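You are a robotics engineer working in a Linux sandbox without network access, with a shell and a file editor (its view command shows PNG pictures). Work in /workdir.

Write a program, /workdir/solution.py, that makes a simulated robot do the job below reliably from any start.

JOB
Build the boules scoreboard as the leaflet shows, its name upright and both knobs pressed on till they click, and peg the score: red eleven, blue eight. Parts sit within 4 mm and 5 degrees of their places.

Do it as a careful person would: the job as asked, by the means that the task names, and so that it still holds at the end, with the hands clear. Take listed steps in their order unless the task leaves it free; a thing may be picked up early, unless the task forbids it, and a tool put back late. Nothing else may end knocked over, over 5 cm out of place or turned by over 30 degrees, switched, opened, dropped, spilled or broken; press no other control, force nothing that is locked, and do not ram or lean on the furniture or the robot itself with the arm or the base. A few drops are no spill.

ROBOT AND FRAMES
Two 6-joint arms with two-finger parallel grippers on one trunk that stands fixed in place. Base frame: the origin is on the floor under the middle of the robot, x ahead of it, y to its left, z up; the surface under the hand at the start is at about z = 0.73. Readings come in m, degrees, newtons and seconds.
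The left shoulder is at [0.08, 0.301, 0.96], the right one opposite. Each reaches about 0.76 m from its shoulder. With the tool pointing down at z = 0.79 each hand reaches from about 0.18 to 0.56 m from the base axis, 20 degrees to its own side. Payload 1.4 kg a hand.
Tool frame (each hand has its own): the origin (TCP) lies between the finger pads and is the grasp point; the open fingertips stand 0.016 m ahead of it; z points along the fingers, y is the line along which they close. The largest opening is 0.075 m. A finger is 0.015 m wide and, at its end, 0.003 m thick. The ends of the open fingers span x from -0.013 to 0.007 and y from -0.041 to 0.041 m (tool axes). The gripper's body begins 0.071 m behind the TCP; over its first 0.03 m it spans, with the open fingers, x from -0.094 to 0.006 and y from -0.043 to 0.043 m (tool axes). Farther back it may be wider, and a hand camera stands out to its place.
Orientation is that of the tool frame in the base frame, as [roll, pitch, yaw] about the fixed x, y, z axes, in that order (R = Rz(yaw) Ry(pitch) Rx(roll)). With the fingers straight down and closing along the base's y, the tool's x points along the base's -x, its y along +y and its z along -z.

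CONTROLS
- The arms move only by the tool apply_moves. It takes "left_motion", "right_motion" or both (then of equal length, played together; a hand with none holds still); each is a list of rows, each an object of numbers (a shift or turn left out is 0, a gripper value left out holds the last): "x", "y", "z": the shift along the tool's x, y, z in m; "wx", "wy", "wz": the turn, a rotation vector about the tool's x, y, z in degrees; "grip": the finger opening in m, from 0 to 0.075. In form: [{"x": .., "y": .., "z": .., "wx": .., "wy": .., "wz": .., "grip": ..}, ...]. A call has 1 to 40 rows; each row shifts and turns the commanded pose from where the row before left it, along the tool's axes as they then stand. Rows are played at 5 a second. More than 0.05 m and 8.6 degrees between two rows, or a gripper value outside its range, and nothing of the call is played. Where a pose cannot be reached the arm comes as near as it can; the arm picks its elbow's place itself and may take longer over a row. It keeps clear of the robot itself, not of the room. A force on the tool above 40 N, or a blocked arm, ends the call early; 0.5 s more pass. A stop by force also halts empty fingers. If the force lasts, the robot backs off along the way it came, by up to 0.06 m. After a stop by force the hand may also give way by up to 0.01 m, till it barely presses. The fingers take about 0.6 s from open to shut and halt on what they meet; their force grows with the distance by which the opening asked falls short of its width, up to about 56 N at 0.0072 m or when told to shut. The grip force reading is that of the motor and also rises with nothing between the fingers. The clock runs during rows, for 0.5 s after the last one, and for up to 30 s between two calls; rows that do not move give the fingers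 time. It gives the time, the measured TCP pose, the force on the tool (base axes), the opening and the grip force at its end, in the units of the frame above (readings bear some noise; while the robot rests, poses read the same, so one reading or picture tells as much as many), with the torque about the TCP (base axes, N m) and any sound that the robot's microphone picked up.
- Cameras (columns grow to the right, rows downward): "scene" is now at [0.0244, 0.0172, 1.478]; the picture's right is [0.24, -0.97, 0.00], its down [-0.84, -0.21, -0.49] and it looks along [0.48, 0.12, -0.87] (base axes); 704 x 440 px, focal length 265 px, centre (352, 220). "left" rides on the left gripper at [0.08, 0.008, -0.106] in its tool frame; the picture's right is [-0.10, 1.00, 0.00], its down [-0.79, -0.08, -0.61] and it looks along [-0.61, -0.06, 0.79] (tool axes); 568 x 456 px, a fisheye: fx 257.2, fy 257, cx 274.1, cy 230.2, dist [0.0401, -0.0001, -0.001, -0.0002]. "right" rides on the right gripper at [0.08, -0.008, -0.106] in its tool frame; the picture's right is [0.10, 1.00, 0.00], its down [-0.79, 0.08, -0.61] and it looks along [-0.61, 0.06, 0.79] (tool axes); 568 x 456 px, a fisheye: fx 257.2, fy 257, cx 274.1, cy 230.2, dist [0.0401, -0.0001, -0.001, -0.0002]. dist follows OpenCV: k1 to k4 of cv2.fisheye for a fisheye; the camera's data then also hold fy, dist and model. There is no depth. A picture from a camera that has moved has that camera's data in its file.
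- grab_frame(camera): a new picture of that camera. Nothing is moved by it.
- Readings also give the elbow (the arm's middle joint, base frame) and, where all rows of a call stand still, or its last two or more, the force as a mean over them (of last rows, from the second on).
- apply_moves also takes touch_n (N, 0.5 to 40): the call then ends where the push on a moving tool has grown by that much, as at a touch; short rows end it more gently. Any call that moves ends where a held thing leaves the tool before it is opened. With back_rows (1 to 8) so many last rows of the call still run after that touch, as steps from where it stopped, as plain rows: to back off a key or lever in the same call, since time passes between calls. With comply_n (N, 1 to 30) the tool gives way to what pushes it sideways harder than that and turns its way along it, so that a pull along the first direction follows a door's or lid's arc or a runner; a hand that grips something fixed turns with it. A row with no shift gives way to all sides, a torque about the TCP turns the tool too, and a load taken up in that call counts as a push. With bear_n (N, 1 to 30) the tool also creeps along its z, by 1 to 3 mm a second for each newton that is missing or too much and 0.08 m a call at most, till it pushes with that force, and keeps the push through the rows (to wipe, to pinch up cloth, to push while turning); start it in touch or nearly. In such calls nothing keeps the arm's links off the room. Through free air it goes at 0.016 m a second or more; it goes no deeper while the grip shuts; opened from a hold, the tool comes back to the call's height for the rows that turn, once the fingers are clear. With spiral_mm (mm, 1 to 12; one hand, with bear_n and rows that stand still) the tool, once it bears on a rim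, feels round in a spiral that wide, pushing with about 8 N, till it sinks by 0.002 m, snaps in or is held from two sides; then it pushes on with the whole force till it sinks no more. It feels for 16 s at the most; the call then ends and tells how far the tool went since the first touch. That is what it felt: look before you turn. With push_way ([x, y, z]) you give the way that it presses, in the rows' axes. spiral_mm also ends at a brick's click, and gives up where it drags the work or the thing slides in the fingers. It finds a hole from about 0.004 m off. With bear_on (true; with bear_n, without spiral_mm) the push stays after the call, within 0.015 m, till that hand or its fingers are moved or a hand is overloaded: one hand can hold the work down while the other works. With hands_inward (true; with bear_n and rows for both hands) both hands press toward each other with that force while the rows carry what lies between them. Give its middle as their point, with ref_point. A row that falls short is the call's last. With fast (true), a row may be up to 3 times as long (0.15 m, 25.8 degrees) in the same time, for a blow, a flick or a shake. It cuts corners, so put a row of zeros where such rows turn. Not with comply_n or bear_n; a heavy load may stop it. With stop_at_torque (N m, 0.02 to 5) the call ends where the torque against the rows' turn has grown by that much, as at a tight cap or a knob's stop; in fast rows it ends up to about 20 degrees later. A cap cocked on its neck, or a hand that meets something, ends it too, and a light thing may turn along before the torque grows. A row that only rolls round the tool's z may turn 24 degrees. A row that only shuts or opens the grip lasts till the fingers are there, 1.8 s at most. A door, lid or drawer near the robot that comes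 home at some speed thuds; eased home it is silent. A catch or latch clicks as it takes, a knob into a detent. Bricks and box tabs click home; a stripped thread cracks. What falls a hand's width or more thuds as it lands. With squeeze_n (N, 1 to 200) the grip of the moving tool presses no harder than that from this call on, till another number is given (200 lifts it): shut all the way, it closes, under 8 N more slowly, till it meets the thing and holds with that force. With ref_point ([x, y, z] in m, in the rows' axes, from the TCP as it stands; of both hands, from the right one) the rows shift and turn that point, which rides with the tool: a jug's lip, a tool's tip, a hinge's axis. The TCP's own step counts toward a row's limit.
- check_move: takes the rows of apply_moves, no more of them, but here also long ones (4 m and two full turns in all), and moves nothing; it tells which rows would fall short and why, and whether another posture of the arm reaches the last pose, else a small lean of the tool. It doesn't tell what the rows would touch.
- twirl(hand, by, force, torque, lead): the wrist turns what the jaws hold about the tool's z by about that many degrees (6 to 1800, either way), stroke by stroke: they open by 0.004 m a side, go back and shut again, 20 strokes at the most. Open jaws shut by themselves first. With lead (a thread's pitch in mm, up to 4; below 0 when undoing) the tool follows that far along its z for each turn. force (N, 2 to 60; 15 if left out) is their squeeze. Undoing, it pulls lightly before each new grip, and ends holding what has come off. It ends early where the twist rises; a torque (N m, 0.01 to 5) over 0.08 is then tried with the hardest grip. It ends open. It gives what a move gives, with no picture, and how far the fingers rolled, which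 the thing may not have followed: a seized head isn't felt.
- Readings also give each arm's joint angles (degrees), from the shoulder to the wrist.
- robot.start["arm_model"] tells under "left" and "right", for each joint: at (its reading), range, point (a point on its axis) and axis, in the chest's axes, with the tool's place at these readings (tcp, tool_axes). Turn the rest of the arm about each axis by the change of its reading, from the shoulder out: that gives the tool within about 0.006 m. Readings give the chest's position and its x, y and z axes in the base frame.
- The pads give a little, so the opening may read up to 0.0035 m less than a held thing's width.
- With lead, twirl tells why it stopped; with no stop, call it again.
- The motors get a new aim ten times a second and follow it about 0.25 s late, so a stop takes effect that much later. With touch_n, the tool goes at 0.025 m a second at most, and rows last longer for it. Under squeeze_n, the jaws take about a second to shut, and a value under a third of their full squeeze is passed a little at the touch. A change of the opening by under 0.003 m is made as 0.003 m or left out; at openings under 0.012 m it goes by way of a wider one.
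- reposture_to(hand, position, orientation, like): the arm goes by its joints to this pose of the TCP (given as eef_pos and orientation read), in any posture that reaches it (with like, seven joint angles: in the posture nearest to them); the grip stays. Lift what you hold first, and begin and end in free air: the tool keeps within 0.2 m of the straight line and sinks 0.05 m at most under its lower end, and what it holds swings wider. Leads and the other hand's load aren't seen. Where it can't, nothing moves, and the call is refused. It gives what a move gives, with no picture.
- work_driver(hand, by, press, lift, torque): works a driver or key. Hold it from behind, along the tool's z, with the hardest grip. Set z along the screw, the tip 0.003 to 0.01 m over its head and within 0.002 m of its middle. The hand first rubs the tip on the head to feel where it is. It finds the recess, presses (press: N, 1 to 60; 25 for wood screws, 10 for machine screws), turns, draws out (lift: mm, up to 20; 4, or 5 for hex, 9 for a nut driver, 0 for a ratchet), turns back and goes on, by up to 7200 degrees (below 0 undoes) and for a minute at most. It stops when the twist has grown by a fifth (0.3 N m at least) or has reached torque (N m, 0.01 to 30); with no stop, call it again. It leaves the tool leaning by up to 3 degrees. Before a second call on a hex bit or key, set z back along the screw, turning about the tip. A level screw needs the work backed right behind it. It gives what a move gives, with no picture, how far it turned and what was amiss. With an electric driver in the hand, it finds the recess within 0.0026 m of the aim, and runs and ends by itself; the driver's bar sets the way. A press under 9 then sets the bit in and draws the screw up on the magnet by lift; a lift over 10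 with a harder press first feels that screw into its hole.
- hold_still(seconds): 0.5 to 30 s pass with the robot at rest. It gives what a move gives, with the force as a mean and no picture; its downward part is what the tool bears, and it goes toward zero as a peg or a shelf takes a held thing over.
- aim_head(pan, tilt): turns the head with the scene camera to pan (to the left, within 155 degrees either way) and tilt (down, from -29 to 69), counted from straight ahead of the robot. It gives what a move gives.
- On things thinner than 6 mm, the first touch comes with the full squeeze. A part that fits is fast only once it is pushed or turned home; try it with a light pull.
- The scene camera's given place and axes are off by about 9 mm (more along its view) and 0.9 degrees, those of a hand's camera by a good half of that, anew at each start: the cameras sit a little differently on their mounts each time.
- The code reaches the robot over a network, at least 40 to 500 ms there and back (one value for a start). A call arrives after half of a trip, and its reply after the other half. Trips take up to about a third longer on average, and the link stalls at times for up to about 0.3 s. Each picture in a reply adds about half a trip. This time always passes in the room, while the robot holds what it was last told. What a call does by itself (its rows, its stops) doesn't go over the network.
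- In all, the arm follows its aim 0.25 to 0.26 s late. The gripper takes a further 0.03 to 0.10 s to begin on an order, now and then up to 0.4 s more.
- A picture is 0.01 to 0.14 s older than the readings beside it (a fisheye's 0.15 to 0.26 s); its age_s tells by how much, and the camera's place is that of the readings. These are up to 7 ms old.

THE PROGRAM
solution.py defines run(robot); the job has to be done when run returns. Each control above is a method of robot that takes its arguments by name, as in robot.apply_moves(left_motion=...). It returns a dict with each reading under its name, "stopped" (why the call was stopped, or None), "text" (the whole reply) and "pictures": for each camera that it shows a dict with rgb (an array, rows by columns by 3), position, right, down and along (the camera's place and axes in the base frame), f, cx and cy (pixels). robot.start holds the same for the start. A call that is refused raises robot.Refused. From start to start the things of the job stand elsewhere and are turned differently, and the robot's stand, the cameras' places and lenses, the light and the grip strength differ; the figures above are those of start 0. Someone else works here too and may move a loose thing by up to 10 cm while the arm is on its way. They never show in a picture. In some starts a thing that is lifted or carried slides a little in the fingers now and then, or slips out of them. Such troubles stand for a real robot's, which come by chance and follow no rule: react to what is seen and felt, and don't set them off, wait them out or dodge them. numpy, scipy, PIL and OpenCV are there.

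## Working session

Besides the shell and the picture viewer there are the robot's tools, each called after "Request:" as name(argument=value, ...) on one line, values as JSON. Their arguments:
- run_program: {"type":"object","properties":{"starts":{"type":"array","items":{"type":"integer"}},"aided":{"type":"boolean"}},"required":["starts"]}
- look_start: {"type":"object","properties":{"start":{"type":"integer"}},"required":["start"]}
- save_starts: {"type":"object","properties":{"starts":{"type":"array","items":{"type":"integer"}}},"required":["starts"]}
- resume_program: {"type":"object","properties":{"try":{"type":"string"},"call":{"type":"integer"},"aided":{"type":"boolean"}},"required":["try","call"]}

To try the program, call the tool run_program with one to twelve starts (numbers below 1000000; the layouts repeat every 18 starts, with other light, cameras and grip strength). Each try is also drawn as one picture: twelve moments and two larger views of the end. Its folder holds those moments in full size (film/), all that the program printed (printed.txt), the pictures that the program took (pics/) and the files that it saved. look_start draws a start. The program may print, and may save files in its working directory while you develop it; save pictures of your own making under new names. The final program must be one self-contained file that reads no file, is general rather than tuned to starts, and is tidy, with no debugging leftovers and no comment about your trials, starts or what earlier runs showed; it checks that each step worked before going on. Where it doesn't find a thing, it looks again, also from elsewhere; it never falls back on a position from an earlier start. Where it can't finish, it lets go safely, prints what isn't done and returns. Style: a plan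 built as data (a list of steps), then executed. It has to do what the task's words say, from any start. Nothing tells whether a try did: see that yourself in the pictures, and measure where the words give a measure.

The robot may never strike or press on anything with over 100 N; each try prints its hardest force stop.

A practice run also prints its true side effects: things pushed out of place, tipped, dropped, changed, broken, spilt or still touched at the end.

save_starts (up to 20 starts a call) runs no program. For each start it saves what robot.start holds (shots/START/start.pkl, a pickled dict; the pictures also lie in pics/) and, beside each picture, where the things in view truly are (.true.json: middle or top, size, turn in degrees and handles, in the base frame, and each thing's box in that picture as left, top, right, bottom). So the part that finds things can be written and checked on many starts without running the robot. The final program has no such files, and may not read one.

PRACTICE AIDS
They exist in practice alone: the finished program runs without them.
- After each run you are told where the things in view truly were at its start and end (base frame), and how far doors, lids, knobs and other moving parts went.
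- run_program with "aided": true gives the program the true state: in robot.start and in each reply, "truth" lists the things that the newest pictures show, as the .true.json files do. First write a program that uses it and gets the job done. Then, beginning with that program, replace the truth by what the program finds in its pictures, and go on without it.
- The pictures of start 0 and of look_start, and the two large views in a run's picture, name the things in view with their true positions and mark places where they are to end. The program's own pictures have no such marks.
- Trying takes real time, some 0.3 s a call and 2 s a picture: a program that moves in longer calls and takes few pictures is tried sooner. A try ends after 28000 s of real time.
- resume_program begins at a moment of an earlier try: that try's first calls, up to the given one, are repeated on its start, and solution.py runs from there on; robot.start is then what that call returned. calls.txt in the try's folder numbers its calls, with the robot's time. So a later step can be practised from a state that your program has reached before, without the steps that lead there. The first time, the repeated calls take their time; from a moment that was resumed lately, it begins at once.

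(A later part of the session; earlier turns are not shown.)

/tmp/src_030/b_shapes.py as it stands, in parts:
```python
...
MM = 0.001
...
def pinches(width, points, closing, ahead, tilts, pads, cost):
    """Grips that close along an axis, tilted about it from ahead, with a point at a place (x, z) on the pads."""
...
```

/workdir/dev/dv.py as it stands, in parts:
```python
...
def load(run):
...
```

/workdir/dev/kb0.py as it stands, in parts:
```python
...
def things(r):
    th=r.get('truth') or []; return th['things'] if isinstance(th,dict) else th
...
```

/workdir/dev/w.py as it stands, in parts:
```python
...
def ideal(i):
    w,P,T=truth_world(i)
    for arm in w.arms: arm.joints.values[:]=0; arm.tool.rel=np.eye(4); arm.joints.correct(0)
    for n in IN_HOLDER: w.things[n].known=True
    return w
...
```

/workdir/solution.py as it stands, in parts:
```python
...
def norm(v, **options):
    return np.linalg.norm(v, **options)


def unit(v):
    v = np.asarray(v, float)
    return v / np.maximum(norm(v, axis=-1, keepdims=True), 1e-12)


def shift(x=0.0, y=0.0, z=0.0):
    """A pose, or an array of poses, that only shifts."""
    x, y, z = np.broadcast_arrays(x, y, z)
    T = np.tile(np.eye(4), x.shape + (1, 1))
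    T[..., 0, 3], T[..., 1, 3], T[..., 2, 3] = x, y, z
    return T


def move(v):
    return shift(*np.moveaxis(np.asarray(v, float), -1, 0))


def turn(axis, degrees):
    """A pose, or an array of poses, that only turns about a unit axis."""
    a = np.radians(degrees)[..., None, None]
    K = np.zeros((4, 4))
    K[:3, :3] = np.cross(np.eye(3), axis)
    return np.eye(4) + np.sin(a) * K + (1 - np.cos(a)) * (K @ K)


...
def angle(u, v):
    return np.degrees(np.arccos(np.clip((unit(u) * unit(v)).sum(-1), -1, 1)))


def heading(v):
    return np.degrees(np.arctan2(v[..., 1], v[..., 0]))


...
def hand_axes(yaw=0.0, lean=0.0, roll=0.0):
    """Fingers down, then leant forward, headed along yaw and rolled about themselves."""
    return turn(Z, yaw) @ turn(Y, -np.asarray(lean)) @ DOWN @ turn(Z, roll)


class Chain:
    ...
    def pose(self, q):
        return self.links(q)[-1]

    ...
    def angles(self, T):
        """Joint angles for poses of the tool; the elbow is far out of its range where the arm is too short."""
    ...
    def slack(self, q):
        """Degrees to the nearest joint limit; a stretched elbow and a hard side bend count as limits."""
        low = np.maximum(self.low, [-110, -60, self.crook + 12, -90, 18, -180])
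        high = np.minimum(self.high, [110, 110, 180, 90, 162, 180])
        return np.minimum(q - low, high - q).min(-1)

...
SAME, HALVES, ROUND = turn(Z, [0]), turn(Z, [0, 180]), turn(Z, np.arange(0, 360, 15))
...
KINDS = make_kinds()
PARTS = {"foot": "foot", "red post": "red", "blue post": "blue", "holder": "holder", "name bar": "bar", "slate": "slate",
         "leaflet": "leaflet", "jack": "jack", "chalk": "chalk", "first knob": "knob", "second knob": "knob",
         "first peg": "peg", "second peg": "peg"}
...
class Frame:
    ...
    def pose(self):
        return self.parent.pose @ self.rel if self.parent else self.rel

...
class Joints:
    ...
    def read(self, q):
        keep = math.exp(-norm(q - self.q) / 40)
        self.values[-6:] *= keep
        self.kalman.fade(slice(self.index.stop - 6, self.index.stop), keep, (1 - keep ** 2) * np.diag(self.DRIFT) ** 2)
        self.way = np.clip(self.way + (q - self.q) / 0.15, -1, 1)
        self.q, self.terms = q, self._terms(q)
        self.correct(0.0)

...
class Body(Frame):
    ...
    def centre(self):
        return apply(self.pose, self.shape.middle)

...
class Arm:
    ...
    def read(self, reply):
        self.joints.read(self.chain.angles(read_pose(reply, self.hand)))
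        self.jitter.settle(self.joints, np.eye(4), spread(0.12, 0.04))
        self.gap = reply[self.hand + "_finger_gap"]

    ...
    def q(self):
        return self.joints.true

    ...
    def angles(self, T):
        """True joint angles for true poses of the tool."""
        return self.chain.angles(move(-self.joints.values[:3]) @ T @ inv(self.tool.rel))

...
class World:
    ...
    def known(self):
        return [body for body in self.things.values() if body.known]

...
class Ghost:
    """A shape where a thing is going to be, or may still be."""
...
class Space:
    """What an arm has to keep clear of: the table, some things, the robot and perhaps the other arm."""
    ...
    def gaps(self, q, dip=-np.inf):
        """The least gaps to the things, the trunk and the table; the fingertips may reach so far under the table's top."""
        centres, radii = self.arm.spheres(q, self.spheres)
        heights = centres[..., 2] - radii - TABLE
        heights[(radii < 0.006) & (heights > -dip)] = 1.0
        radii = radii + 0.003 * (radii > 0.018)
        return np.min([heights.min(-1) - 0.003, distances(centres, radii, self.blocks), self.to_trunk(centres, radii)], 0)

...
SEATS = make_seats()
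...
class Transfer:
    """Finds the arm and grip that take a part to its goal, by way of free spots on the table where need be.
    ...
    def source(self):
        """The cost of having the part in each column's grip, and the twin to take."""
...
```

View /workdir/runs/032_start320/film.png

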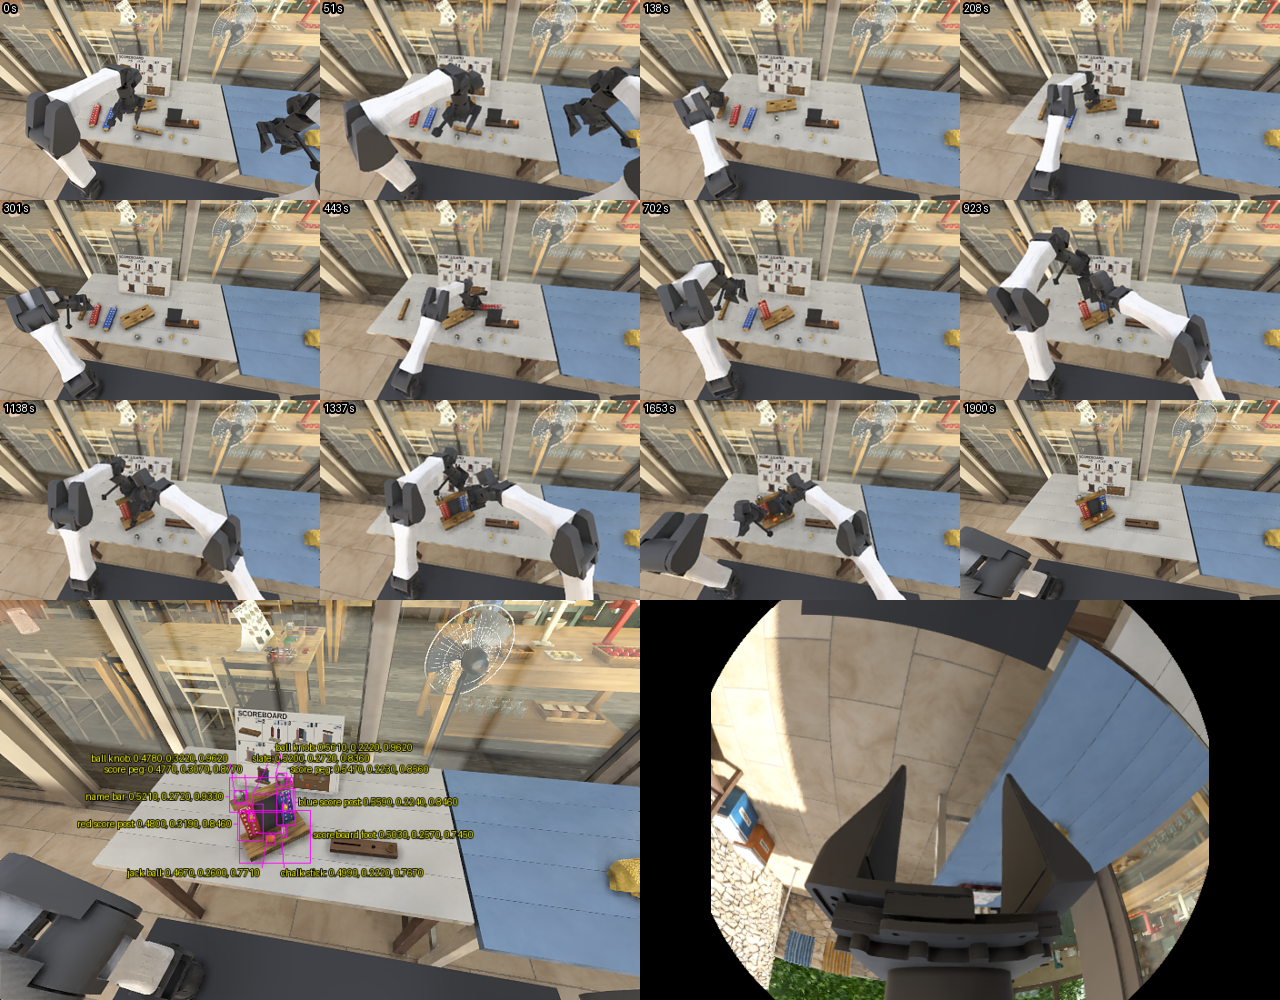

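```bash
cd /workdir; sed -n 200,222p solution.py; sed -n 45,80p dev/fake.py; cd dev; cat > far.py <<'E'
from w import *
w=ideal(11); L=w.things['leaflet']; print(L.known,L.pose[:3,3])
k=max((w.things[n] for n in('first knob','second knob')),key=lambda b:b.centre[0]); print(k.name,k.centre)
site=shift(.412,-.036,.73)@turn(Z,-90)
fix=[b for b in w.known() if not b.kind.grips or b.parent is w.things['holder']]
board=[b for b in fix if b.name!='slate']+[Ghost(KINDS[PARTS[o]].shape,site@SEATS[o].pose) for o in list(SEATS)[:6]]
for xy in ((.691,.012),(.70,-.02),(.712,-.041),(.73,-.04),(.75,-.04)):
    k.rel=shift(*xy,.73)
    for nm,th in (('none',[]),('fixtures',fix),('no slate',[b for b in fix if b.name!='slate']),('board',board)):
        out=[]
        for res in (0,-2,-4):
            c=Transfer(w.arms,k,th,res).source()[0].reshape(2,-1); out.append('%d/%d'%tuple(np.isfinite(c).sum(1)))
        print(xy,nm,out)
k.rel=shift(.712,-.041,.73)
for arm in w.arms:
    print(arm.chain.low,arm.chain.high)
    for g in k.kind.grips[:48:2]:
        T=k.pose@ROUND@g.pose; q=arm.angles(T); s=arm.chain.slack(q); j=np.argmax(s)
        print(arm.hand,'tilt %.0f'%angle(g.pose[:3,2],-Z),'slack %.1f'%s[j],q[j].round(),[round(1e3*float(Space(arm,[.046],th).gaps(q[j:j+1],.0005)[0]),1) for th in([],fix,board)])
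E
python far.py
```

```text
        M = turn(Z, -yaw) @ T @ inv(self.AHEAD)
        pitch = np.arctan2(-M[..., 2, 0], M[..., 0, 0])
        bend = np.degrees(np.arcsin(np.clip(M[..., 1, 0], -1, 1)))
        roll = np.degrees(np.arctan2(-M[..., 1, 2], M[..., 1, 1]))
        out = np.hypot(wrist[..., 0], wrist[..., 1]) - self.stub - self.neck * np.cos(pitch)
        up = wrist[..., 2] + self.neck * np.sin(pitch)
        c = (out ** 2 + up ** 2 - self.upper ** 2 - self.fore ** 2) / (2 * self.upper * self.fore)
        fold = np.arccos(np.clip(c, -1, 1))
        shoulder = np.degrees(np.arctan2(out, up) - np.arctan2(self.fore * np.sin(fold), self.upper + self.fore * np.cos(fold)))
        elbow = np.degrees(fold) + self.crook
        return np.stack([self.side * yaw, shoulder, np.where(c < 1, elbow, -300 * c),
                         wrap(np.degrees(pitch) - shoulder - elbow + 90), 90 - self.side * bend, self.side * roll], -1)

    def slack(self, q):
        """Degrees to the nearest joint limit; a stretched elbow and a hard side bend count as limits."""
        low = np.maximum(self.low, [-110, -60, self.crook + 12, -90, 18, -180])
        high = np.minimum(self.high, [110, 110, 180, 90, 162, 180])
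        return np.minimum(q - low, high - q).min(-1)

    def can_follow(self, path):
        """Whether a path of joint angles keeps within the joints' ranges, and has no jumps."""
        within = (path > self.low - 1) & (path < self.high + 1) & (path[:, 2:3] > self.crook + 3)
        return within.all() and (np.abs(np.diff(path, axis=0)) < 20).all()
    if os.path.exists(f) and not os.environ.get('SITE'): job.table.site=pickle.load(open(f,'rb'))
    else: job.table.choose_site(); pickle.dump(job.table.site,open(f,'wb'))
    job.random=np.random.default_rng(2)
_route=Space.route
def route(s,a,b,r):
    try: return _route(s,a,b,r)
    except NoWay:
        E=np.array([a,b]); print('noway',s.arm.hand,E.round(),s.arm.pose(E)[:,:3,3],'gaps',s.gaps(E),'free',s.freedom(E),flush=True); globals().update(NW=(s,a,b)); raise
Space.route=route
def go(i):
    job=fake_job(i); w=job.world; t0=time.time(); out=''
    try:
        for a in w.arms:
            job.play(a,a.orders(np.linspace(a.q,a.polar(-a.chain.side*heading(a.tool.pose[:3,3]-a.chain.base),0.2,0.99,10),20))); job.park(a)
        job.surveyed=True; job.table=Table(w); site(job,i); S=job.table.site; out+='(%.2f %.2f) %.0f %.0fs '%(*S[:2,3],heading(S[:3,0]),time.time()-t0)
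        if os.environ.get('JOG'):
            n=np.random.default_rng(int(os.environ['JOG'])+i).normal(size=3); job.table.site=S@shift(*n[:2]*0.005)@turn(Z,n[2]*2)
        left=execute(job,PLAN); job.stand_down()
        if left: out+=' FAIL '+left[0].words
    except Trouble as e: out+=' FAIL %r in %s '%(e,[f.name for f in traceback.extract_tb(e.__traceback__)][1:])
    return '%d: %s n=%d %s | robot %.0fs pics %d cpu %.0fs'%(i,out,len(job.log),' '.join(job.log),w.robot.t,job.looks,time.time()-t0)
if __name__=='__main__':
    from multiprocessing import Pool
    for o in Pool(2).imap(go,[int(a) for a in sys.argv[1:]] or range(18)): print(o,flush=True)
True [0.6821 0.2944 0.73  ]
first knob [0.691 0.012 0.749]
(0.691, 0.012) none ['1/0', '1/0', '1/0']
(0.691, 0.012) fixtures ['1/0', '1/0', '1/0']
(0.691, 0.012) no slate ['1/0', '1/0', '1/0']
(0.691, 0.012) board ['1/0', '1/0', '1/0']
(0.7, -0.02) none ['0/0', '0/1', '0/1']
(0.7, -0.02) fixtures ['0/0', '0/0', '0/0']
(0.7, -0.02) no slate ['0/0', '0/0', '0/0']
(0.7, -0.02) board ['0/0', '0/0', '0/0']
(0.712, -0.041) none ['0/0', '0/0', '0/0']
(0.712, -0.041) fixtures ['0/0', '0/0', '0/0']
(0.712, -0.041) no slate ['0/0', '0/0', '0/0']
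(0.712, -0.041) board ['0/0', '0/0', '0/0']
(0.73, -0.04) none ['0/0', '0/0', '0/0']
(0.73, -0.04) fixtures ['0/0', '0/0', '0/0']
(0.73, -0.04) no slate ['0/0', '0/0', '0/0']
(0.73, -0.04) board ['0/0', '0/0', '0/0']
(0.75, -0.04) none ['0/0', '0/0', '0/0']
(0.75, -0.04) fixtures ['0/0', '0/0', '0/0']
(0.75, -0.04) no slate ['0/0', '0/0', '0/0']
(0.75, -0.04) board ['0/0', '0/0', '0/0']
[-148.  -88.    2.  -88.    2. -118.] [173. 118. 175.  88. 178. 118.]
left tilt 0 slack -747.2 [  27.   87. -721.   79.   90.  177.] [50.0, -14.5, 18.5]
left tilt 0 slack -744.9 [  27.   87. -719.   79.   90.  177.] [50.0, -18.8, 16.6]
left tilt 10 slack -624.3 [  27.   88. -599.   68.   90.  177.] [-140.7, -140.7, -140.7]
left tilt 10 slack -619.6 [  27.   88. -594.   69.   90.  177.] [-120.8, -120.8, -120.8]
left tilt 20 slack -516.4 [  27.   90. -491.   56.   89.  177.] [50.0, 50.0, 50.0]
left tilt 20 slack -509.4 [  27.   89. -484.   57.   89.  177.] [50.0, 50.0, 50.0]
left tilt 30 slack -426.7 [  27.   92. -401.   44.   89.  178.] [50.0, 50.0, 50.0]
left tilt 30 slack -417.9 [  27.   92. -392.   44.   89.  178.] [50.0, 50.0, 50.0]
left tilt 40 slack -357.9 [  27.   96. -332.   31.   88.  178.] [-97.7, -97.7, -97.7]
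left tilt 40 slack -347.8 [  27.   95. -322.   31.   88.  178.] [-158.5, -158.5, -158.5]
left tilt 46 slack -327.6 [  27.   98. -302.   22.   88.  178.] [-266.2, -266.2, -266.2]
left tilt 46 slack -59.9 [ 27.  91.  28.  15.  88. 178.] [2.4, -15.5, -15.5]
left tilt 52 slack -52.0 [  31.   94.   27.    8.  103. -170.] [-12.2, -41.6, -27.6]
left tilt 52 slack -47.9 [ 23.  94.  26.  10.  73. 166.] [-9.9, -9.9, -9.9]
left tilt 60 slack -50.4 [ 23.  96.  30.  -4.  71. 168.] [-27.9, -27.9, -27.9]
left tilt 60 slack -50.3 [ 22.  93.  36.  -7.  71. 168.] [-26.2, -26.2, -26.2]
left tilt 70 slack -53.9 [ 22. 102.  28. -19.  69. 172.] [-46.9, -46.9, -46.9]
left tilt 70 slack -53.8 [ 22.  99.  35. -22.  69. 172.] [-46.1, -46.1, -46.1]
left tilt 80 slack -61.5 [ 27. 111.  21. -32.  87. 179.] [-64.8, -64.8, -64.8]
left tilt 80 slack -59.0 [  32.  111.   20.  -31.  106. -177.] [-64.9, -64.9, -64.9]
left tilt 90 slack -376.2 [  27.  118. -350.  -42.   87.  180.] [-50.6, -50.6, -50.6]
left tilt 90 slack -366.7 [  27.  119. -341.  -42.   87.  180.] [-108.0, -108.0, -108.0]
left tilt 100 slack -451.5 [  27.  121. -426.  -55.   87. -179.] [37.7, 37.7, 22.8]
left tilt 100 slack -443.7 [  27.  122. -418.  -56.   87. -179.] [36.1, 36.1, 4.5]
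[-148.  -88.    2.  -88.    2. -118.] [173. 118. 175.  88. 178. 118.]
right tilt 0 slack -646.8 [  22.   87. -621.   79.   90. -173.] [-170.7, -170.7, -170.7]
right tilt 0 slack -644.7 [  22.   87. -619.   79.   90. -173.] [-165.3, -165.3, -165.3]
right tilt 10 slack -531.0 [  22.   88. -505.   68.   91. -173.] [50.0, 50.0, 50.0]
right tilt 10 slack -526.6 [  22.   88. -501.   69.   91. -173.] [50.0, 50.0, 50.0]
right tilt 20 slack -429.7 [  23.   90. -404.   57.   93. -173.] [50.0, 50.0, 50.0]
right tilt 20 slack -423.2 [  23.   89. -397.   57.   93. -173.] [50.0, 50.0, 50.0]
right tilt 30 slack -345.9 [  23.   92. -320.   44.   94. -173.] [-158.3, -158.3, -158.3]
right tilt 30 slack -337.7 [  23.   92. -312.   44.   94. -173.] [-192.0, -192.0, -192.0]
right tilt 40 slack -39.1 [ 16.  90.  26.  28.  72. 157.] [11.4, 11.4, 4.2]
right tilt 40 slack -38.9 [ 16.  86.  32.  25.  72. 157.] [14.6, 14.6, 5.1]
right tilt 46 slack -40.6 [ 16.  85.  41.  12.  69. 159.] [-0.4, -0.4, -0.4]
right tilt 46 slack -40.4 [ 15.  83.  45.  11.  69. 158.] [2.4, 2.4, 2.4]
right tilt 52 slack -42.6 [ 15.  84.  49.  -0.  67. 161.] [-12.2, -12.2, -12.2]
right tilt 52 slack -42.4 [ 15.  82.  52.  -2.  67. 160.] [-9.9, -9.9, -9.9]
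right tilt 60 slack -34.1 [  32.   97.   27.    6.  129. -152.] [-27.9, -39.2, -49.3]
right tilt 60 slack -32.1 [ 11.  97.  25.   9.  49. 150.] [-26.2, -26.2, -26.2]
right tilt 70 slack -40.5 [ 11. 106.  17.  -4.  45. 158.] [-46.9, -46.9, -46.9]
right tilt 70 slack -40.2 [ 11. 101.  27.  -9.  44. 158.] [-46.1, -46.1, -46.1]
right tilt 80 slack -56.1 [ 14. 101.  42. -42.  60. 174.] [-64.8, -64.8, -64.8]
right tilt 80 slack -56.1 [ 14.  99.  46. -44.  60. 174.] [-64.9, -64.9, -64.9]
right tilt 90 slack -62.0 [  24.  110.   33.  -54.   99. -180.] [-81.0, -81.0, -81.0]
right tilt 90 slack -62.0 [  24.  109.   38.  -56.   99. -180.] [-82.0, -82.0, -82.0]
right tilt 100 slack -381.9 [  24.  123. -356.  -57.   98.  178.] [-67.1, -67.1, -67.1]
right tilt 100 slack -374.9 [  24.  124. -349.  -58.   99.  178.] [-98.1, -98.1, -98.1]
```

```bash
cd /workdir; cmp solution.py /tmp/final_032.py && echo solution unchanged; sed -n 292,330p src/b_shapes.py; cd dev; cat > far2.py <<'E'
from w import *
w=ideal(11)
k=max((w.things[n] for n in('first knob','second knob')),key=lambda b:b.centre[0])
# farthest reach on a ray, by tilt, roll and depth on the pads
arm=w.arms[1]; print(arm.chain.crook,arm.chain.upper,arm.chain.fore,arm.chain.neck,arm.chain.tool,arm.chain.base)
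r=np.arange(.60,.78,.002); u=unit([.632,.26,0])
for z in (2,7,10):
  for roll in (0,15,30,45,60,90):
    row=[]
    for tilt in (35,40,43,46,49,52,56,60,65,70):
        best=0
        for sg in (1,-1):
          for yaw in (-15,-7,0,7,15):
            T=move(np.c_[arm.chain.base[:2]+r[:,None]*u[:2],np.full(len(r),.749)])@hand_axes(heading(u)+yaw,tilt,sg*roll)@shift(z=-z*MM)
            q=arm.angles(T); ok=arm.chain.slack(q)>4
            if ok.any():
                ok[ok]=Space(arm,[.03,.046],[]).gaps(q[ok],.0005)>0.001
                if ok.any(): best=max(best,r[ok].max())
        row.append(best)
    print('z',z,'roll',roll,(np.array(row)*1e3).round().astype(int))
print(norm(np.array([.712,-.041])-arm.chain.base[:2]),norm(np.array([.691,.012])-w.arms[0].chain.base[:2]))
E
python far2.py
```

```text
solution unchanged
# ---------------------------------------------------------------- the robot's model

OPEN = 0.075
CAMERA_MOUNTS = {"left": twist(np.r_[0.0795, 0.0078, -0.1068, np.radians([-28.5, -31.4, 91.7])]),
                 "right": twist(np.r_[0.0795, -0.0076, -0.1059, np.radians([-30.6, -27.75, 81.05])])}
JAW_OUTLINE = [
    [(-42.7, -37.5, -39.1), (-16.3, -37.5, -0.8), (-3.7, -37.5, 13.2), (5.6, -37.5, 13.4)],
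    [(7.2, -39.6, 13.5), (8, -44.2, -14.3), (7.9, -61.8, -55.9), (7.2, -62.5, -63.5), (-21.4, -63, -63.3)],
    [(7.2, 37.5, 14.1), (-3.9, 37.5, 13.9), (-16.7, 37.5, 0.6), (-28, 37.5, -17.3)],
    [(-25.3, 59.4, -70.5), (6.2, 61.2, -69.1), (4.7, 62.2, -51.8), (7.2, 59.6, -49.1), (7.4, 44.5, -13.8), (7.3, 39.9, 12.3)],
    [(7.4, 26.4, -65.2), (8.2, 5, -65.7)],
    [(-41, -30.2, -98.6), (-39.3, -29.1, -89.2)],
    [(-31.7, 27.3, -91.2), (-30.9, 27.7, -99.4)],
]
FINGER_PROFILE = [(14, -5, 3), (6, -12, 5), (-4, -20, 7), (-15, -27, 10), (-29, -37, 16), (-45, -48, 22), (-61, -62, 26)]
PALM = Shape().box((-94, -43, -105), (8, 43, -64)).rod(-44, 0, -215, -105, 31, "dark").box((-14, -22, -135), (101, 22, -110))
FINGERS = {side: Shape().solid([(x, side * y, z) for z, far, thick in FINGER_PROFILE + [(-70, -62, 25)]
                                for x, y in ((far, 0), (8, 0), (8, thick - 1), (0.4 * far, thick - 1))]) for side in (-1, 1)}
TRUNK = Shape().box((-70, -450, 815), (165, 450, 892)).box((-60, -45, 892), (40, 45, 1330))
LIMB, WRIST = Shape().box((-20, -42, -42), (280, 42, 42)), Shape().box((-30, -35, -35), (100, 35, 95))


def jaw_shape(hand):
    """The open jaws' outline as their own camera sees it; the right hand mirrors the left."""
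    shape, mirror = Shape(), 1 if hand == "left" else -1
    for line in JAW_OUTLINE:
        line = np.array(line) * (1, mirror, 1)
        for a, b in zip(line, line[1:]):
            view = unit(CAMERA_MOUNTS[hand][:3, 3] / MM - a)
            shape.line(a, b, mirror * np.cross(b - a, view), view, view, "dark", 2.5)
    return shape
13.768728568146912 0.26398745555539826 0.2522360204253151 0.07396931192613232 [0.044  0.     0.1663] [ 0.0601 -0.2999  0.9601]
z 2 roll 0 [632 652 664 674 684   0   0   0   0   0]
z 2 roll 15 [634 654 664 676 686 694   0   0   0   0]
z 2 roll 30 [0 0 0 0 0 0 0 0 0 0]
z 2 roll 45 [0 0 0 0 0 0 0 0 0 0]
z 2 roll 60 [0 0 0 0 0 0 0 0 0 0]
z 2 roll 90 [0 0 0 0 0 0 0 0 0 0]
z 7 roll 0 [636 656 666 678 688 698   0   0   0   0]
z 7 roll 15 [638 658 668 678 690 698   0   0   0   0]
z 7 roll 30 [644 662 672 684   0   0   0   0   0   0]
z 7 roll 45 [0 0 0 0 0 0 0 0 0 0]
z 7 roll 60 [0 0 0 0 0 0 0 0 0 0]
z 7 roll 90 [0 0 0 0 0 0 0 0 0 0]
z 10 roll 0 [638 658 668 680 690 700   0   0   0   0]
z 10 roll 15 [640 660 670 682 692 702   0   0   0   0]
z 10 roll 30 [644 664 674 686 696 704 716   0   0   0]
z 10 roll 45 [652 672 682   0   0   0   0   0   0   0]
z 10 roll 60 [662   0   0   0   0   0   0   0   0   0]
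z 10 roll 90 [680   0   0   0   0   0   0   0   0   0]
0.7014291268545952 0.6935678914136668
```

```bash
cd /workdir; sed -n 330,365p src/b_shapes.py; cd dev; cat > far3.py <<'E'
from w import *
w=ideal(11); arm=w.arms[1]
k=max((w.things[n] for n in('first knob','second knob')),key=lambda b:b.centre[0])
u=unit([.632,.26]); keep=k.kind.grips
for x,z in ((0,7),(0,10),(3,10),(-2,10)):
  for a in (0,10,15,20,25):
    row=[]
    for t in (50,52,54,56,58,60):
        k.kind.grips=[g for s in(1,-1) for g in pinches(30,[(0,0,19)],turn(Y,s*a)[:3,0],-turn(Y,s*a)[:3,2],[t],[(x,z)],lambda p,t:0)]
        best=0
        for r in np.arange(.68,.74,.003):
            k.rel=shift(*(arm.chain.base[:2]+r*u),.73)
            if np.isfinite(Transfer(w.arms,k,[]).source()[0].reshape(2,-1)[1]).any(): best=r
        row.append(best)
    print('pad',x,z,'incline',a,(np.array(row)*1e3).round().astype(int))
E
python far3.py
```

```text
pad 0 7 incline 0 [689 695   0   0   0   0]
pad 0 7 incline 10 [692 701   0   0   0   0]
pad 0 7 incline 15 [698 704   0   0   0   0]
pad 0 7 incline 20 [704   0   0   0   0   0]
pad 0 7 incline 25 [0 0 0 0 0 0]
pad 0 10 incline 0 [692 698   0   0   0   0]
pad 0 10 incline 10 [695 701   0   0   0   0]
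pad 0 10 incline 15 [701 704   0   0   0   0]
pad 0 10 incline 20 [707 710   0   0   0   0]
pad 0 10 incline 25 [710 716   0   0   0   0]
pad 3 10 incline 0 [689 695 704   0   0   0]
pad 3 10 incline 10 [695 701 707   0   0   0]
pad 3 10 incline 15 [698 704   0   0   0   0]
pad 3 10 incline 20 [704 710   0   0   0   0]
pad 3 10 incline 25 [710 716   0   0   0   0]
pad -2 10 incline 0 [692 698   0   0   0   0]
pad -2 10 incline 10 [698 704   0   0   0   0]
pad -2 10 incline 15 [701 707   0   0   0   0]
pad -2 10 incline 20 [707   0   0   0   0   0]
pad -2 10 incline 25 [0 0 0 0 0 0]
```

```bash
cd /workdir; grep -v "apply_moves$\|check_move$\|grab_frame$\|hold_still$" runs/032_start322/calls.txt | head; ls runs/032_start322/film; sed -n 85,250p src/f_paths.py
```

```text
00_0s.png
01_56s.png
02_120s.png
03_197s.png
04_315s.png
05_454s.png
06_705s.png
07_922s.png
08_1136s.png
09_1402s.png
10_1642s.png
11_1870s.png
            for node in random.permutation(nodes[self.excess(nodes, margin) > 0]):
                ways = [next((way + [node] for way in sorted(tree, key=lambda way: length(way[-1], node))[:2] if clear(way[-1], node)), None)
                        for tree in trees]
                if all(ways):
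                    found.append(cut(ways[0] + ways[1][-2::-1]))
                    if len(found) == 5:
                        break
                else:
                    for tree, way in zip(trees, ways):
                        tree += [way] if way else []
            if found:
                return min(found, key=lambda way: length(*way))
        raise NoWay("no clear way")


def eased(distance, degrees, pace):
    """The shares of a way that start and end gently; pace 1 is the fastest."""
    count = math.ceil(max(distance / 0.036, degrees / 6.2, 1e-6) / pace * math.pi / 2 + 0.5)
    return (1 - np.cos(np.linspace(0, math.pi, count + 1)[1:])) / 2


class Mover:
    """Moves the arms through the world."""

    def __init__(self, world):
        self.world, self.random = world, np.random.default_rng(1)
        self.ghosts = []         # of lost things

    def other(self, arm):
        return self.world.arms[arm is self.world.arms[0]]

    def space(self, arm):
        things = [thing for thing in self.world.known() if thing is not arm.load]
        return Space(arm, [arm.gap], things + self.ghosts, self.other(arm), arm.load)

    def play(self, arm, orders):
        """Sends commands to an arm; the last reply. Where the robot would be in its own way, the arm keeps farther off from then on."""
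        steps = arm.rows(orders)
        for k in range(0, len(steps), 40):
            rows, orders = zip(*steps[k:k + 40])
            motion = {arm.hand + "_motion": list(rows)}
            if "fall short" in self.world.robot.check_move(**motion)["text"]:
                arm.wariness += 0.005
                raise NoWay("the robot is in its own way")
            reply = self.world.call("apply_moves", **motion)
            arm.order = arm.joints.q if reply["stopped"] else orders[-1]
            if reply["stopped"]:
                raise Trouble(reply["stopped"])
            if "out of reach" in reply["text"]:
                self.resume(arm, reply)
                raise NoWay("the arm fell short")
        return reply

    def resume(self, arm, reply):
        """Sets an arm's command to where it is, after a call that has left out some of its rows."""
        arm.order, arm.wariness = arm.joints.q, arm.wariness + 0.005
        self.world.call("reposture_to", hand=arm.hand, position=reply[arm.hand + "_eef_pos"],
                        orientation=reply[arm.hand + "_orientation"], like=reply[arm.hand + "_joint angles"])

    def fingers(self, arm, gap, **options):
        reply = self.world.call("apply_moves", **{arm.hand + "_motion": [{"grip": float(min(gap, OPEN))}]}, **options)
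        if reply["stopped"]:
            arm.order = arm.joints.q
        return reply

    def travel(self, arm, goal):
        """Goes to joint angles round all that is in the way."""
        if norm((goal - arm.q) * STRIDE) < 0.012:
            return
        pace = 1.0 if not arm.load else 0.4 if arm.load.kind is KINDS["foot"] else 0.65
        ends, path = self.space(arm).route(arm.q, goal, self.random), []
        for a, b in zip(ends, ends[1:]):
            poses = arm.pose(np.linspace(a, b, 11))
            path += [a + (b - a) * share for share in eased(*10 * np.max(apart(poses[1:], poses[:-1]), 1), pace)]
        arm.trim = np.zeros(6)
        self.play(arm, arm.orders(path))

    def straight(self, arm, pose, pace):
        path = arm.angles(between(arm.tool.pose, pose, eased(*apart(arm.tool.pose, pose), pace)))
        if not arm.chain.can_follow(np.vstack([arm.q, path]) + arm.joints.q - arm.q):
            raise NoWay("out of reach")
        return path

    def glide(self, arm, pose, pace=0.25):
        """Goes straight to a pose of the tool; the last reply."""
        return self.play(arm, arm.orders(self.straight(arm, pose, pace)))

    def approach(self, arm, pose, tolerance):
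        """Glides to a pose, and drives on those joints that friction has left short, unless the table is met."""
        ways = np.sign(arm.angles(pose) - arm.q)
        for _ in range(4):
            if self.glide(arm, pose)[arm.hand + "_force"][2] > 6:
                return self.relax(arm)
            if apart(pose, arm.tool.pose)[0] < tolerance:
                return
            errors = np.clip(arm.angles(pose) - arm.q, -1, 1)
            arm.trim, ways = arm.trim + 0.6 * errors * (np.sign(errors) == ways), np.sign(errors)

    def back_off(self, arm):
        """Draws open fingers back from a thing, or slides them off it aslant where there is no room for that."""
        space, turns = self.space(arm), turn(Y, [0, 25, -25, 50, -50, 75, -75])
        poses = arm.tool.pose @ turns @ shift(z=-STANDOFF) @ inv(turns)
        for k in np.argsort(space.excess(arm.angles(poses), -0.003) < 0, kind="stable"):
            try:
                return self.glide(arm, poses[k])
            except NoWay:
                continue

    def settle(self, arm, pose, tolerance, way, point=(0, 0, 0)):
        """Lines a point of the tool up with a pose along a way, in free air; a dying tremble frees the joints of their friction."""
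        tremble = np.linspace(3, 0, 12)[:, None] * (-1) ** np.arange(12)[:, None] * arm.friction(arm.q)
        for gain in (0.7, 0.5, 0.3):
            miss = apply(pose, point) - apply(arm.tool.pose, point)
            if norm(miss - 0.6 * (miss @ way) * way) < tolerance and apart(pose, arm.tool.pose)[1] < 0.3 + 0.3 * tolerance / MM:
                break
            orders = arm.orders(self.straight(arm, pose, 0.25), rubs=False)
            self.play(arm, np.vstack([orders, orders[-1] + tremble]))
            arm.trim = arm.trim + gain * np.clip(arm.angles(pose) - arm.q, -2, 2)

    def stir(self, arm, pose, point, way, force, radius, sway):
        """Bears on a point of the tool along a way, while it circles round its place and the tool sways about it (degrees: tilt, spin)."""
        time = np.arange(24) + self.random.uniform(0, 100)
        swell = np.interp(np.arange(24), [0, 14, 20, 23], [0.4, 1, 1, 0.2])
        centre, sideways = apply(pose, point), circle(way, 1)[0]
        offsets, tilts = (turn(way, time * rate)[:, :3, :3] @ sideways * swell[:, None] for rate in (45, -33))
        spins = swell * np.sin(time * 1.25)
        sways = np.array([twist(np.r_[0, 0, 0, np.radians(sway[0] * tilt + sway[1] * spin * way)]) for tilt, spin in zip(tilts, spins)])
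        path = arm.angles(move(centre + radius * offsets) @ sways @ move(-centre) @ pose)
        self.play(arm, arm.orders(path) + ramp(np.arange(1, 25), 0, 4)[:, None] * arm.strain(path[0], force * way, point))

    def relax(self, arm, force=0 * Z):
        """Lets whatever the hand touches take its load, and presses on it with no more than a force."""
        arm.burden = 0.0
        order = arm.joints.q + arm.trim + arm.strain(arm.q, force, np.zeros(3))
        self.play(arm, np.linspace(arm.order, order, 3 + int(np.abs(arm.order - order).max() / 3))[1:])

    def park(self, arm):
        self.travel(arm, arm.polar(80, 0.2, 0.99, 10))

    def viewpoints(self, arm, point, distance, space):
        """Joint angles at which an arm's camera has a point in clear view past its fingers, and the camera's poses."""
        count, uniform = 2500, self.random.uniform
        axes = hand_axes(heading(point - arm.chain.base) + uniform(-60, 60, count), uniform(-25, 85, count), uniform(-70, 70, count))
        sight = unit(np.c_[uniform(-0.4, 0.4, count), uniform(-0.65, -0.1, count), np.ones(count)]) * distance * uniform(0.8, 1.6, (count, 1))
        q = arm.angles(move(point) @ axes @ move(-apply(arm.camera.rel, sight)))
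        q = q[(arm.chain.slack(q) > 6) & (q[:, 2] > arm.chain.crook + 24)]
        q = q[space.excess(q, 0.03) > 0]
        return q, arm.pose(q) @ arm.camera.rel

    def observe(self, arm, points, across, avoid=(), thing=None):
        """Brings an arm's camera to see some points, looking across the line of sight from another place; whether it could."""
        space, centre = self.space(arm), np.mean(points, 0)
        space.blocks += blocks_of(avoid, 0.005)
        q, cameras = self.viewpoints(arm, centre, 0.17 + 0.4 * norm(points[-1] - points[0]), space)
        seen, eyes = apply(inv(cameras), points), cameras[:, :3, 3]
        sights = unit(centre - eyes)
        scores = ramp(angle(seen, Z), 46, 36).min(1) * ramp(seen[..., 1] / seen[..., 2], 0.3, 0).min(1) / norm(seen, axis=-1).max(1)
        scores *= (norm(np.cross(sights, unit(centre - across)), axis=1) + 0.4) * ramp(-sights[:, 2], -0.3, 0.35) * ramp(-sights[:, 2], 1.4, 0.7)
        probes = np.vstack([point + 0.008 * circle(Z, 6) + 0.004 * Z for point in points])
        best = np.argsort(-scores)[:150]
        scores = [scores[k] * (0.1 + np.mean(~self.world.hides(eyes[k], probes, [self.other(arm).load, thing]))) for k in best]
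        for k in best[np.argsort(scores)[::-1][:3]]:
            try:
                self.travel(arm, q[k])
                return True
            except NoWay:
```

View /workdir/runs/032_start322/film.png

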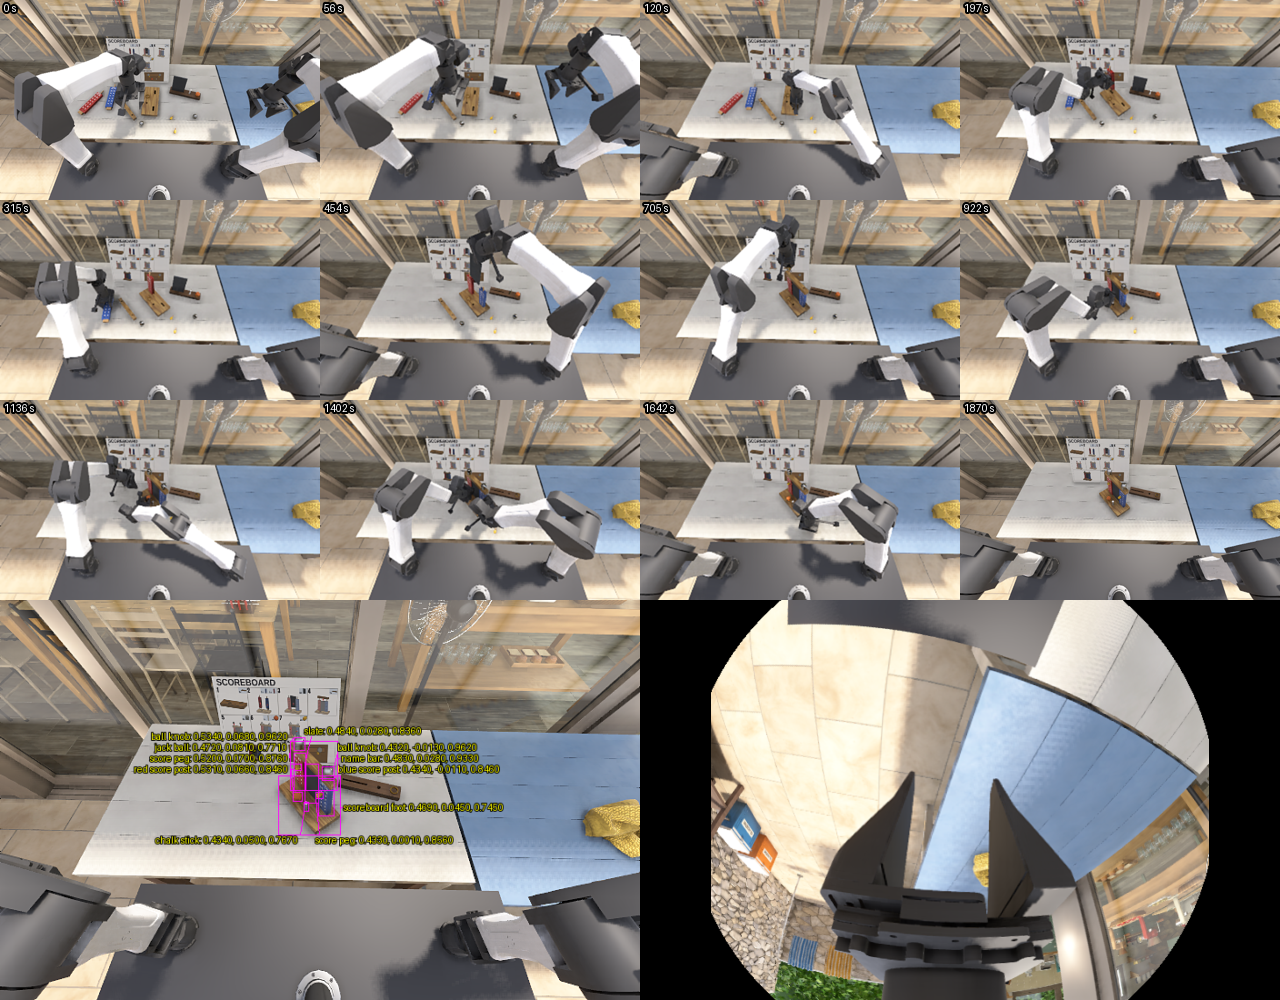

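```bash
cd /workdir; python - <<'E'
import glob,os,json
d='runs/032_start322/'
fs=sorted(glob.glob(d+'pics/*.json'),key=lambda f:int(os.path.basename(f).split('_')[0]))
C=[l.split() for l in open(d+'calls.txt') if l[0].isdigit()]
G=[c for c in C if c[3]=='grab_frame']
fs=[f for f in fs if int(os.path.basename(f).split('_')[0])>0]
print(len(fs),len(G))
last=0
for f,g in zip(fs,G):
    t=float(g[1]); k=int(g[0])
    if 1150<t<1480:
        j=json.load(open(f)); mv=[(c[0],round(float(c[1])-float(C[int(c[0])-2][1]),1)) for c in C[last:k] if c[3] in('apply_moves','reposture_to')]
        if mv: print('     ',' '.join('%s:%s'%m for m in mv))
        print(k,t,os.path.basename(f)[:-5],[round(v,3) for v in j['position']])
    last=k
E
```

```text
159 159
      639:5.5 641:5.5 643:1.9 645:3.1
647 1158.0 699_left [0.572, 0.282, 0.845]
648 1158.4 700_right [0.397, 0.105, 0.93]
      650:3.9
652 1165.0 704_left [0.572, 0.281, 0.844]
653 1165.4 705_right [0.397, 0.103, 0.927]
      655:4.1 657:3.8 659:2.5 661:5.5 663:5.6 665:5.5
667 1196.3 719_left [0.572, 0.281, 0.843]
668 1196.6 721_right [0.395, 0.103, 0.918]
      670:5.5 672:5.5 674:5.5
676 1216.8 729_left [0.572, 0.28, 0.843]
677 1217.1 730_right [0.397, 0.102, 0.918]
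      679:5.6 681:5.5 683:5.5
685 1237.0 738_left [0.571, 0.28, 0.842]
686 1237.3 739_right [0.395, 0.102, 0.917]
      688:5.5 690:5.5 692:2.0 694:3.2
696 1257.1 749_left [0.48, 0.291, 0.837]
697 1257.4 750_right [0.396, 0.101, 0.927]
      699:1.6
701 1262.1 755_right [0.392, 0.1, 0.918]
      703:7.9 705:8.8 707:8.7 709:5.7
711 1299.3 765_right [0.227, -0.215, 0.886]
      713:3.7 715:1.6 717:1.1 718:1.2 720:2.5
722 1312.2 776_right [0.231, -0.217, 0.901]
      724:6.3 725:1.1 727:8.7 729:5.7
731 1337.3 786_left [0.246, -0.054, 0.844]
      733:4.4 735:3.9
737 1348.0 792_left [0.25, -0.066, 0.831]
      739:4.3 741:3.9 743:1.6 744:1.7 746:1.9
748 1364.0 803_left [0.26, -0.079, 0.835]
      750:8.8 752:5.1 754:8.7 756:3.3
758 1395.2 813_left [0.369, 0.172, 0.82]
759 1395.5 814_right [0.238, 0.076, 0.891]
      761:4.0
763 1403.3 819_left [0.368, 0.169, 0.809]
764 1403.6 820_right [0.238, 0.076, 0.891]
      766:3.8 768:3.5 770:3.6 772:2.6 774:5.5 776:5.5 778:5.5 780:5.5 782:1.2 783:1.1 785:2.6
787 1449.0 843_left [0.345, 0.188, 0.827]
788 1449.4 844_right [0.239, 0.074, 0.889]
      790:8.5 791:1.3 793:8.7 795:4.6
797 1477.2 854_right [0.365, -0.09, 0.914]
```

```bash
cd /workdir; cmp solution.py /tmp/final_032.py && echo same; wc -l solution.py; python -c "import ast;ast.parse(open('solution.py').read());print('ok')"; grep -n -i -E "open\(|pickle|np\.load|imread|truth|debug|trace" solution.py | head; ls src; cat dev/build.sh
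```

```text
same
2542 solution.py
ok
107:    trace = (A[..., :3, :3] * B[..., :3, :3]).sum((-1, -2))
108:    return norm(A[..., :3, 3] - B[..., :3, 3], axis=-1), np.degrees(np.arccos(np.clip((trace - 1) / 2, -1, 1)))
a_geometry.py
b_shapes.py
c_picture.py
d_world.py
e_arms.py
f_paths.py
g_grips.py
h_job.py
i_plan.py
#!/bin/bash
cd /workdir
if [ -n "$1" ]; then cat src/[a-z]_*.py dev/trace.py dev/$1.py > solution.py; else cat src/[a-z]_*.py > solution.py; fi
python -c "import solution" && rm -rf __pycache__
```

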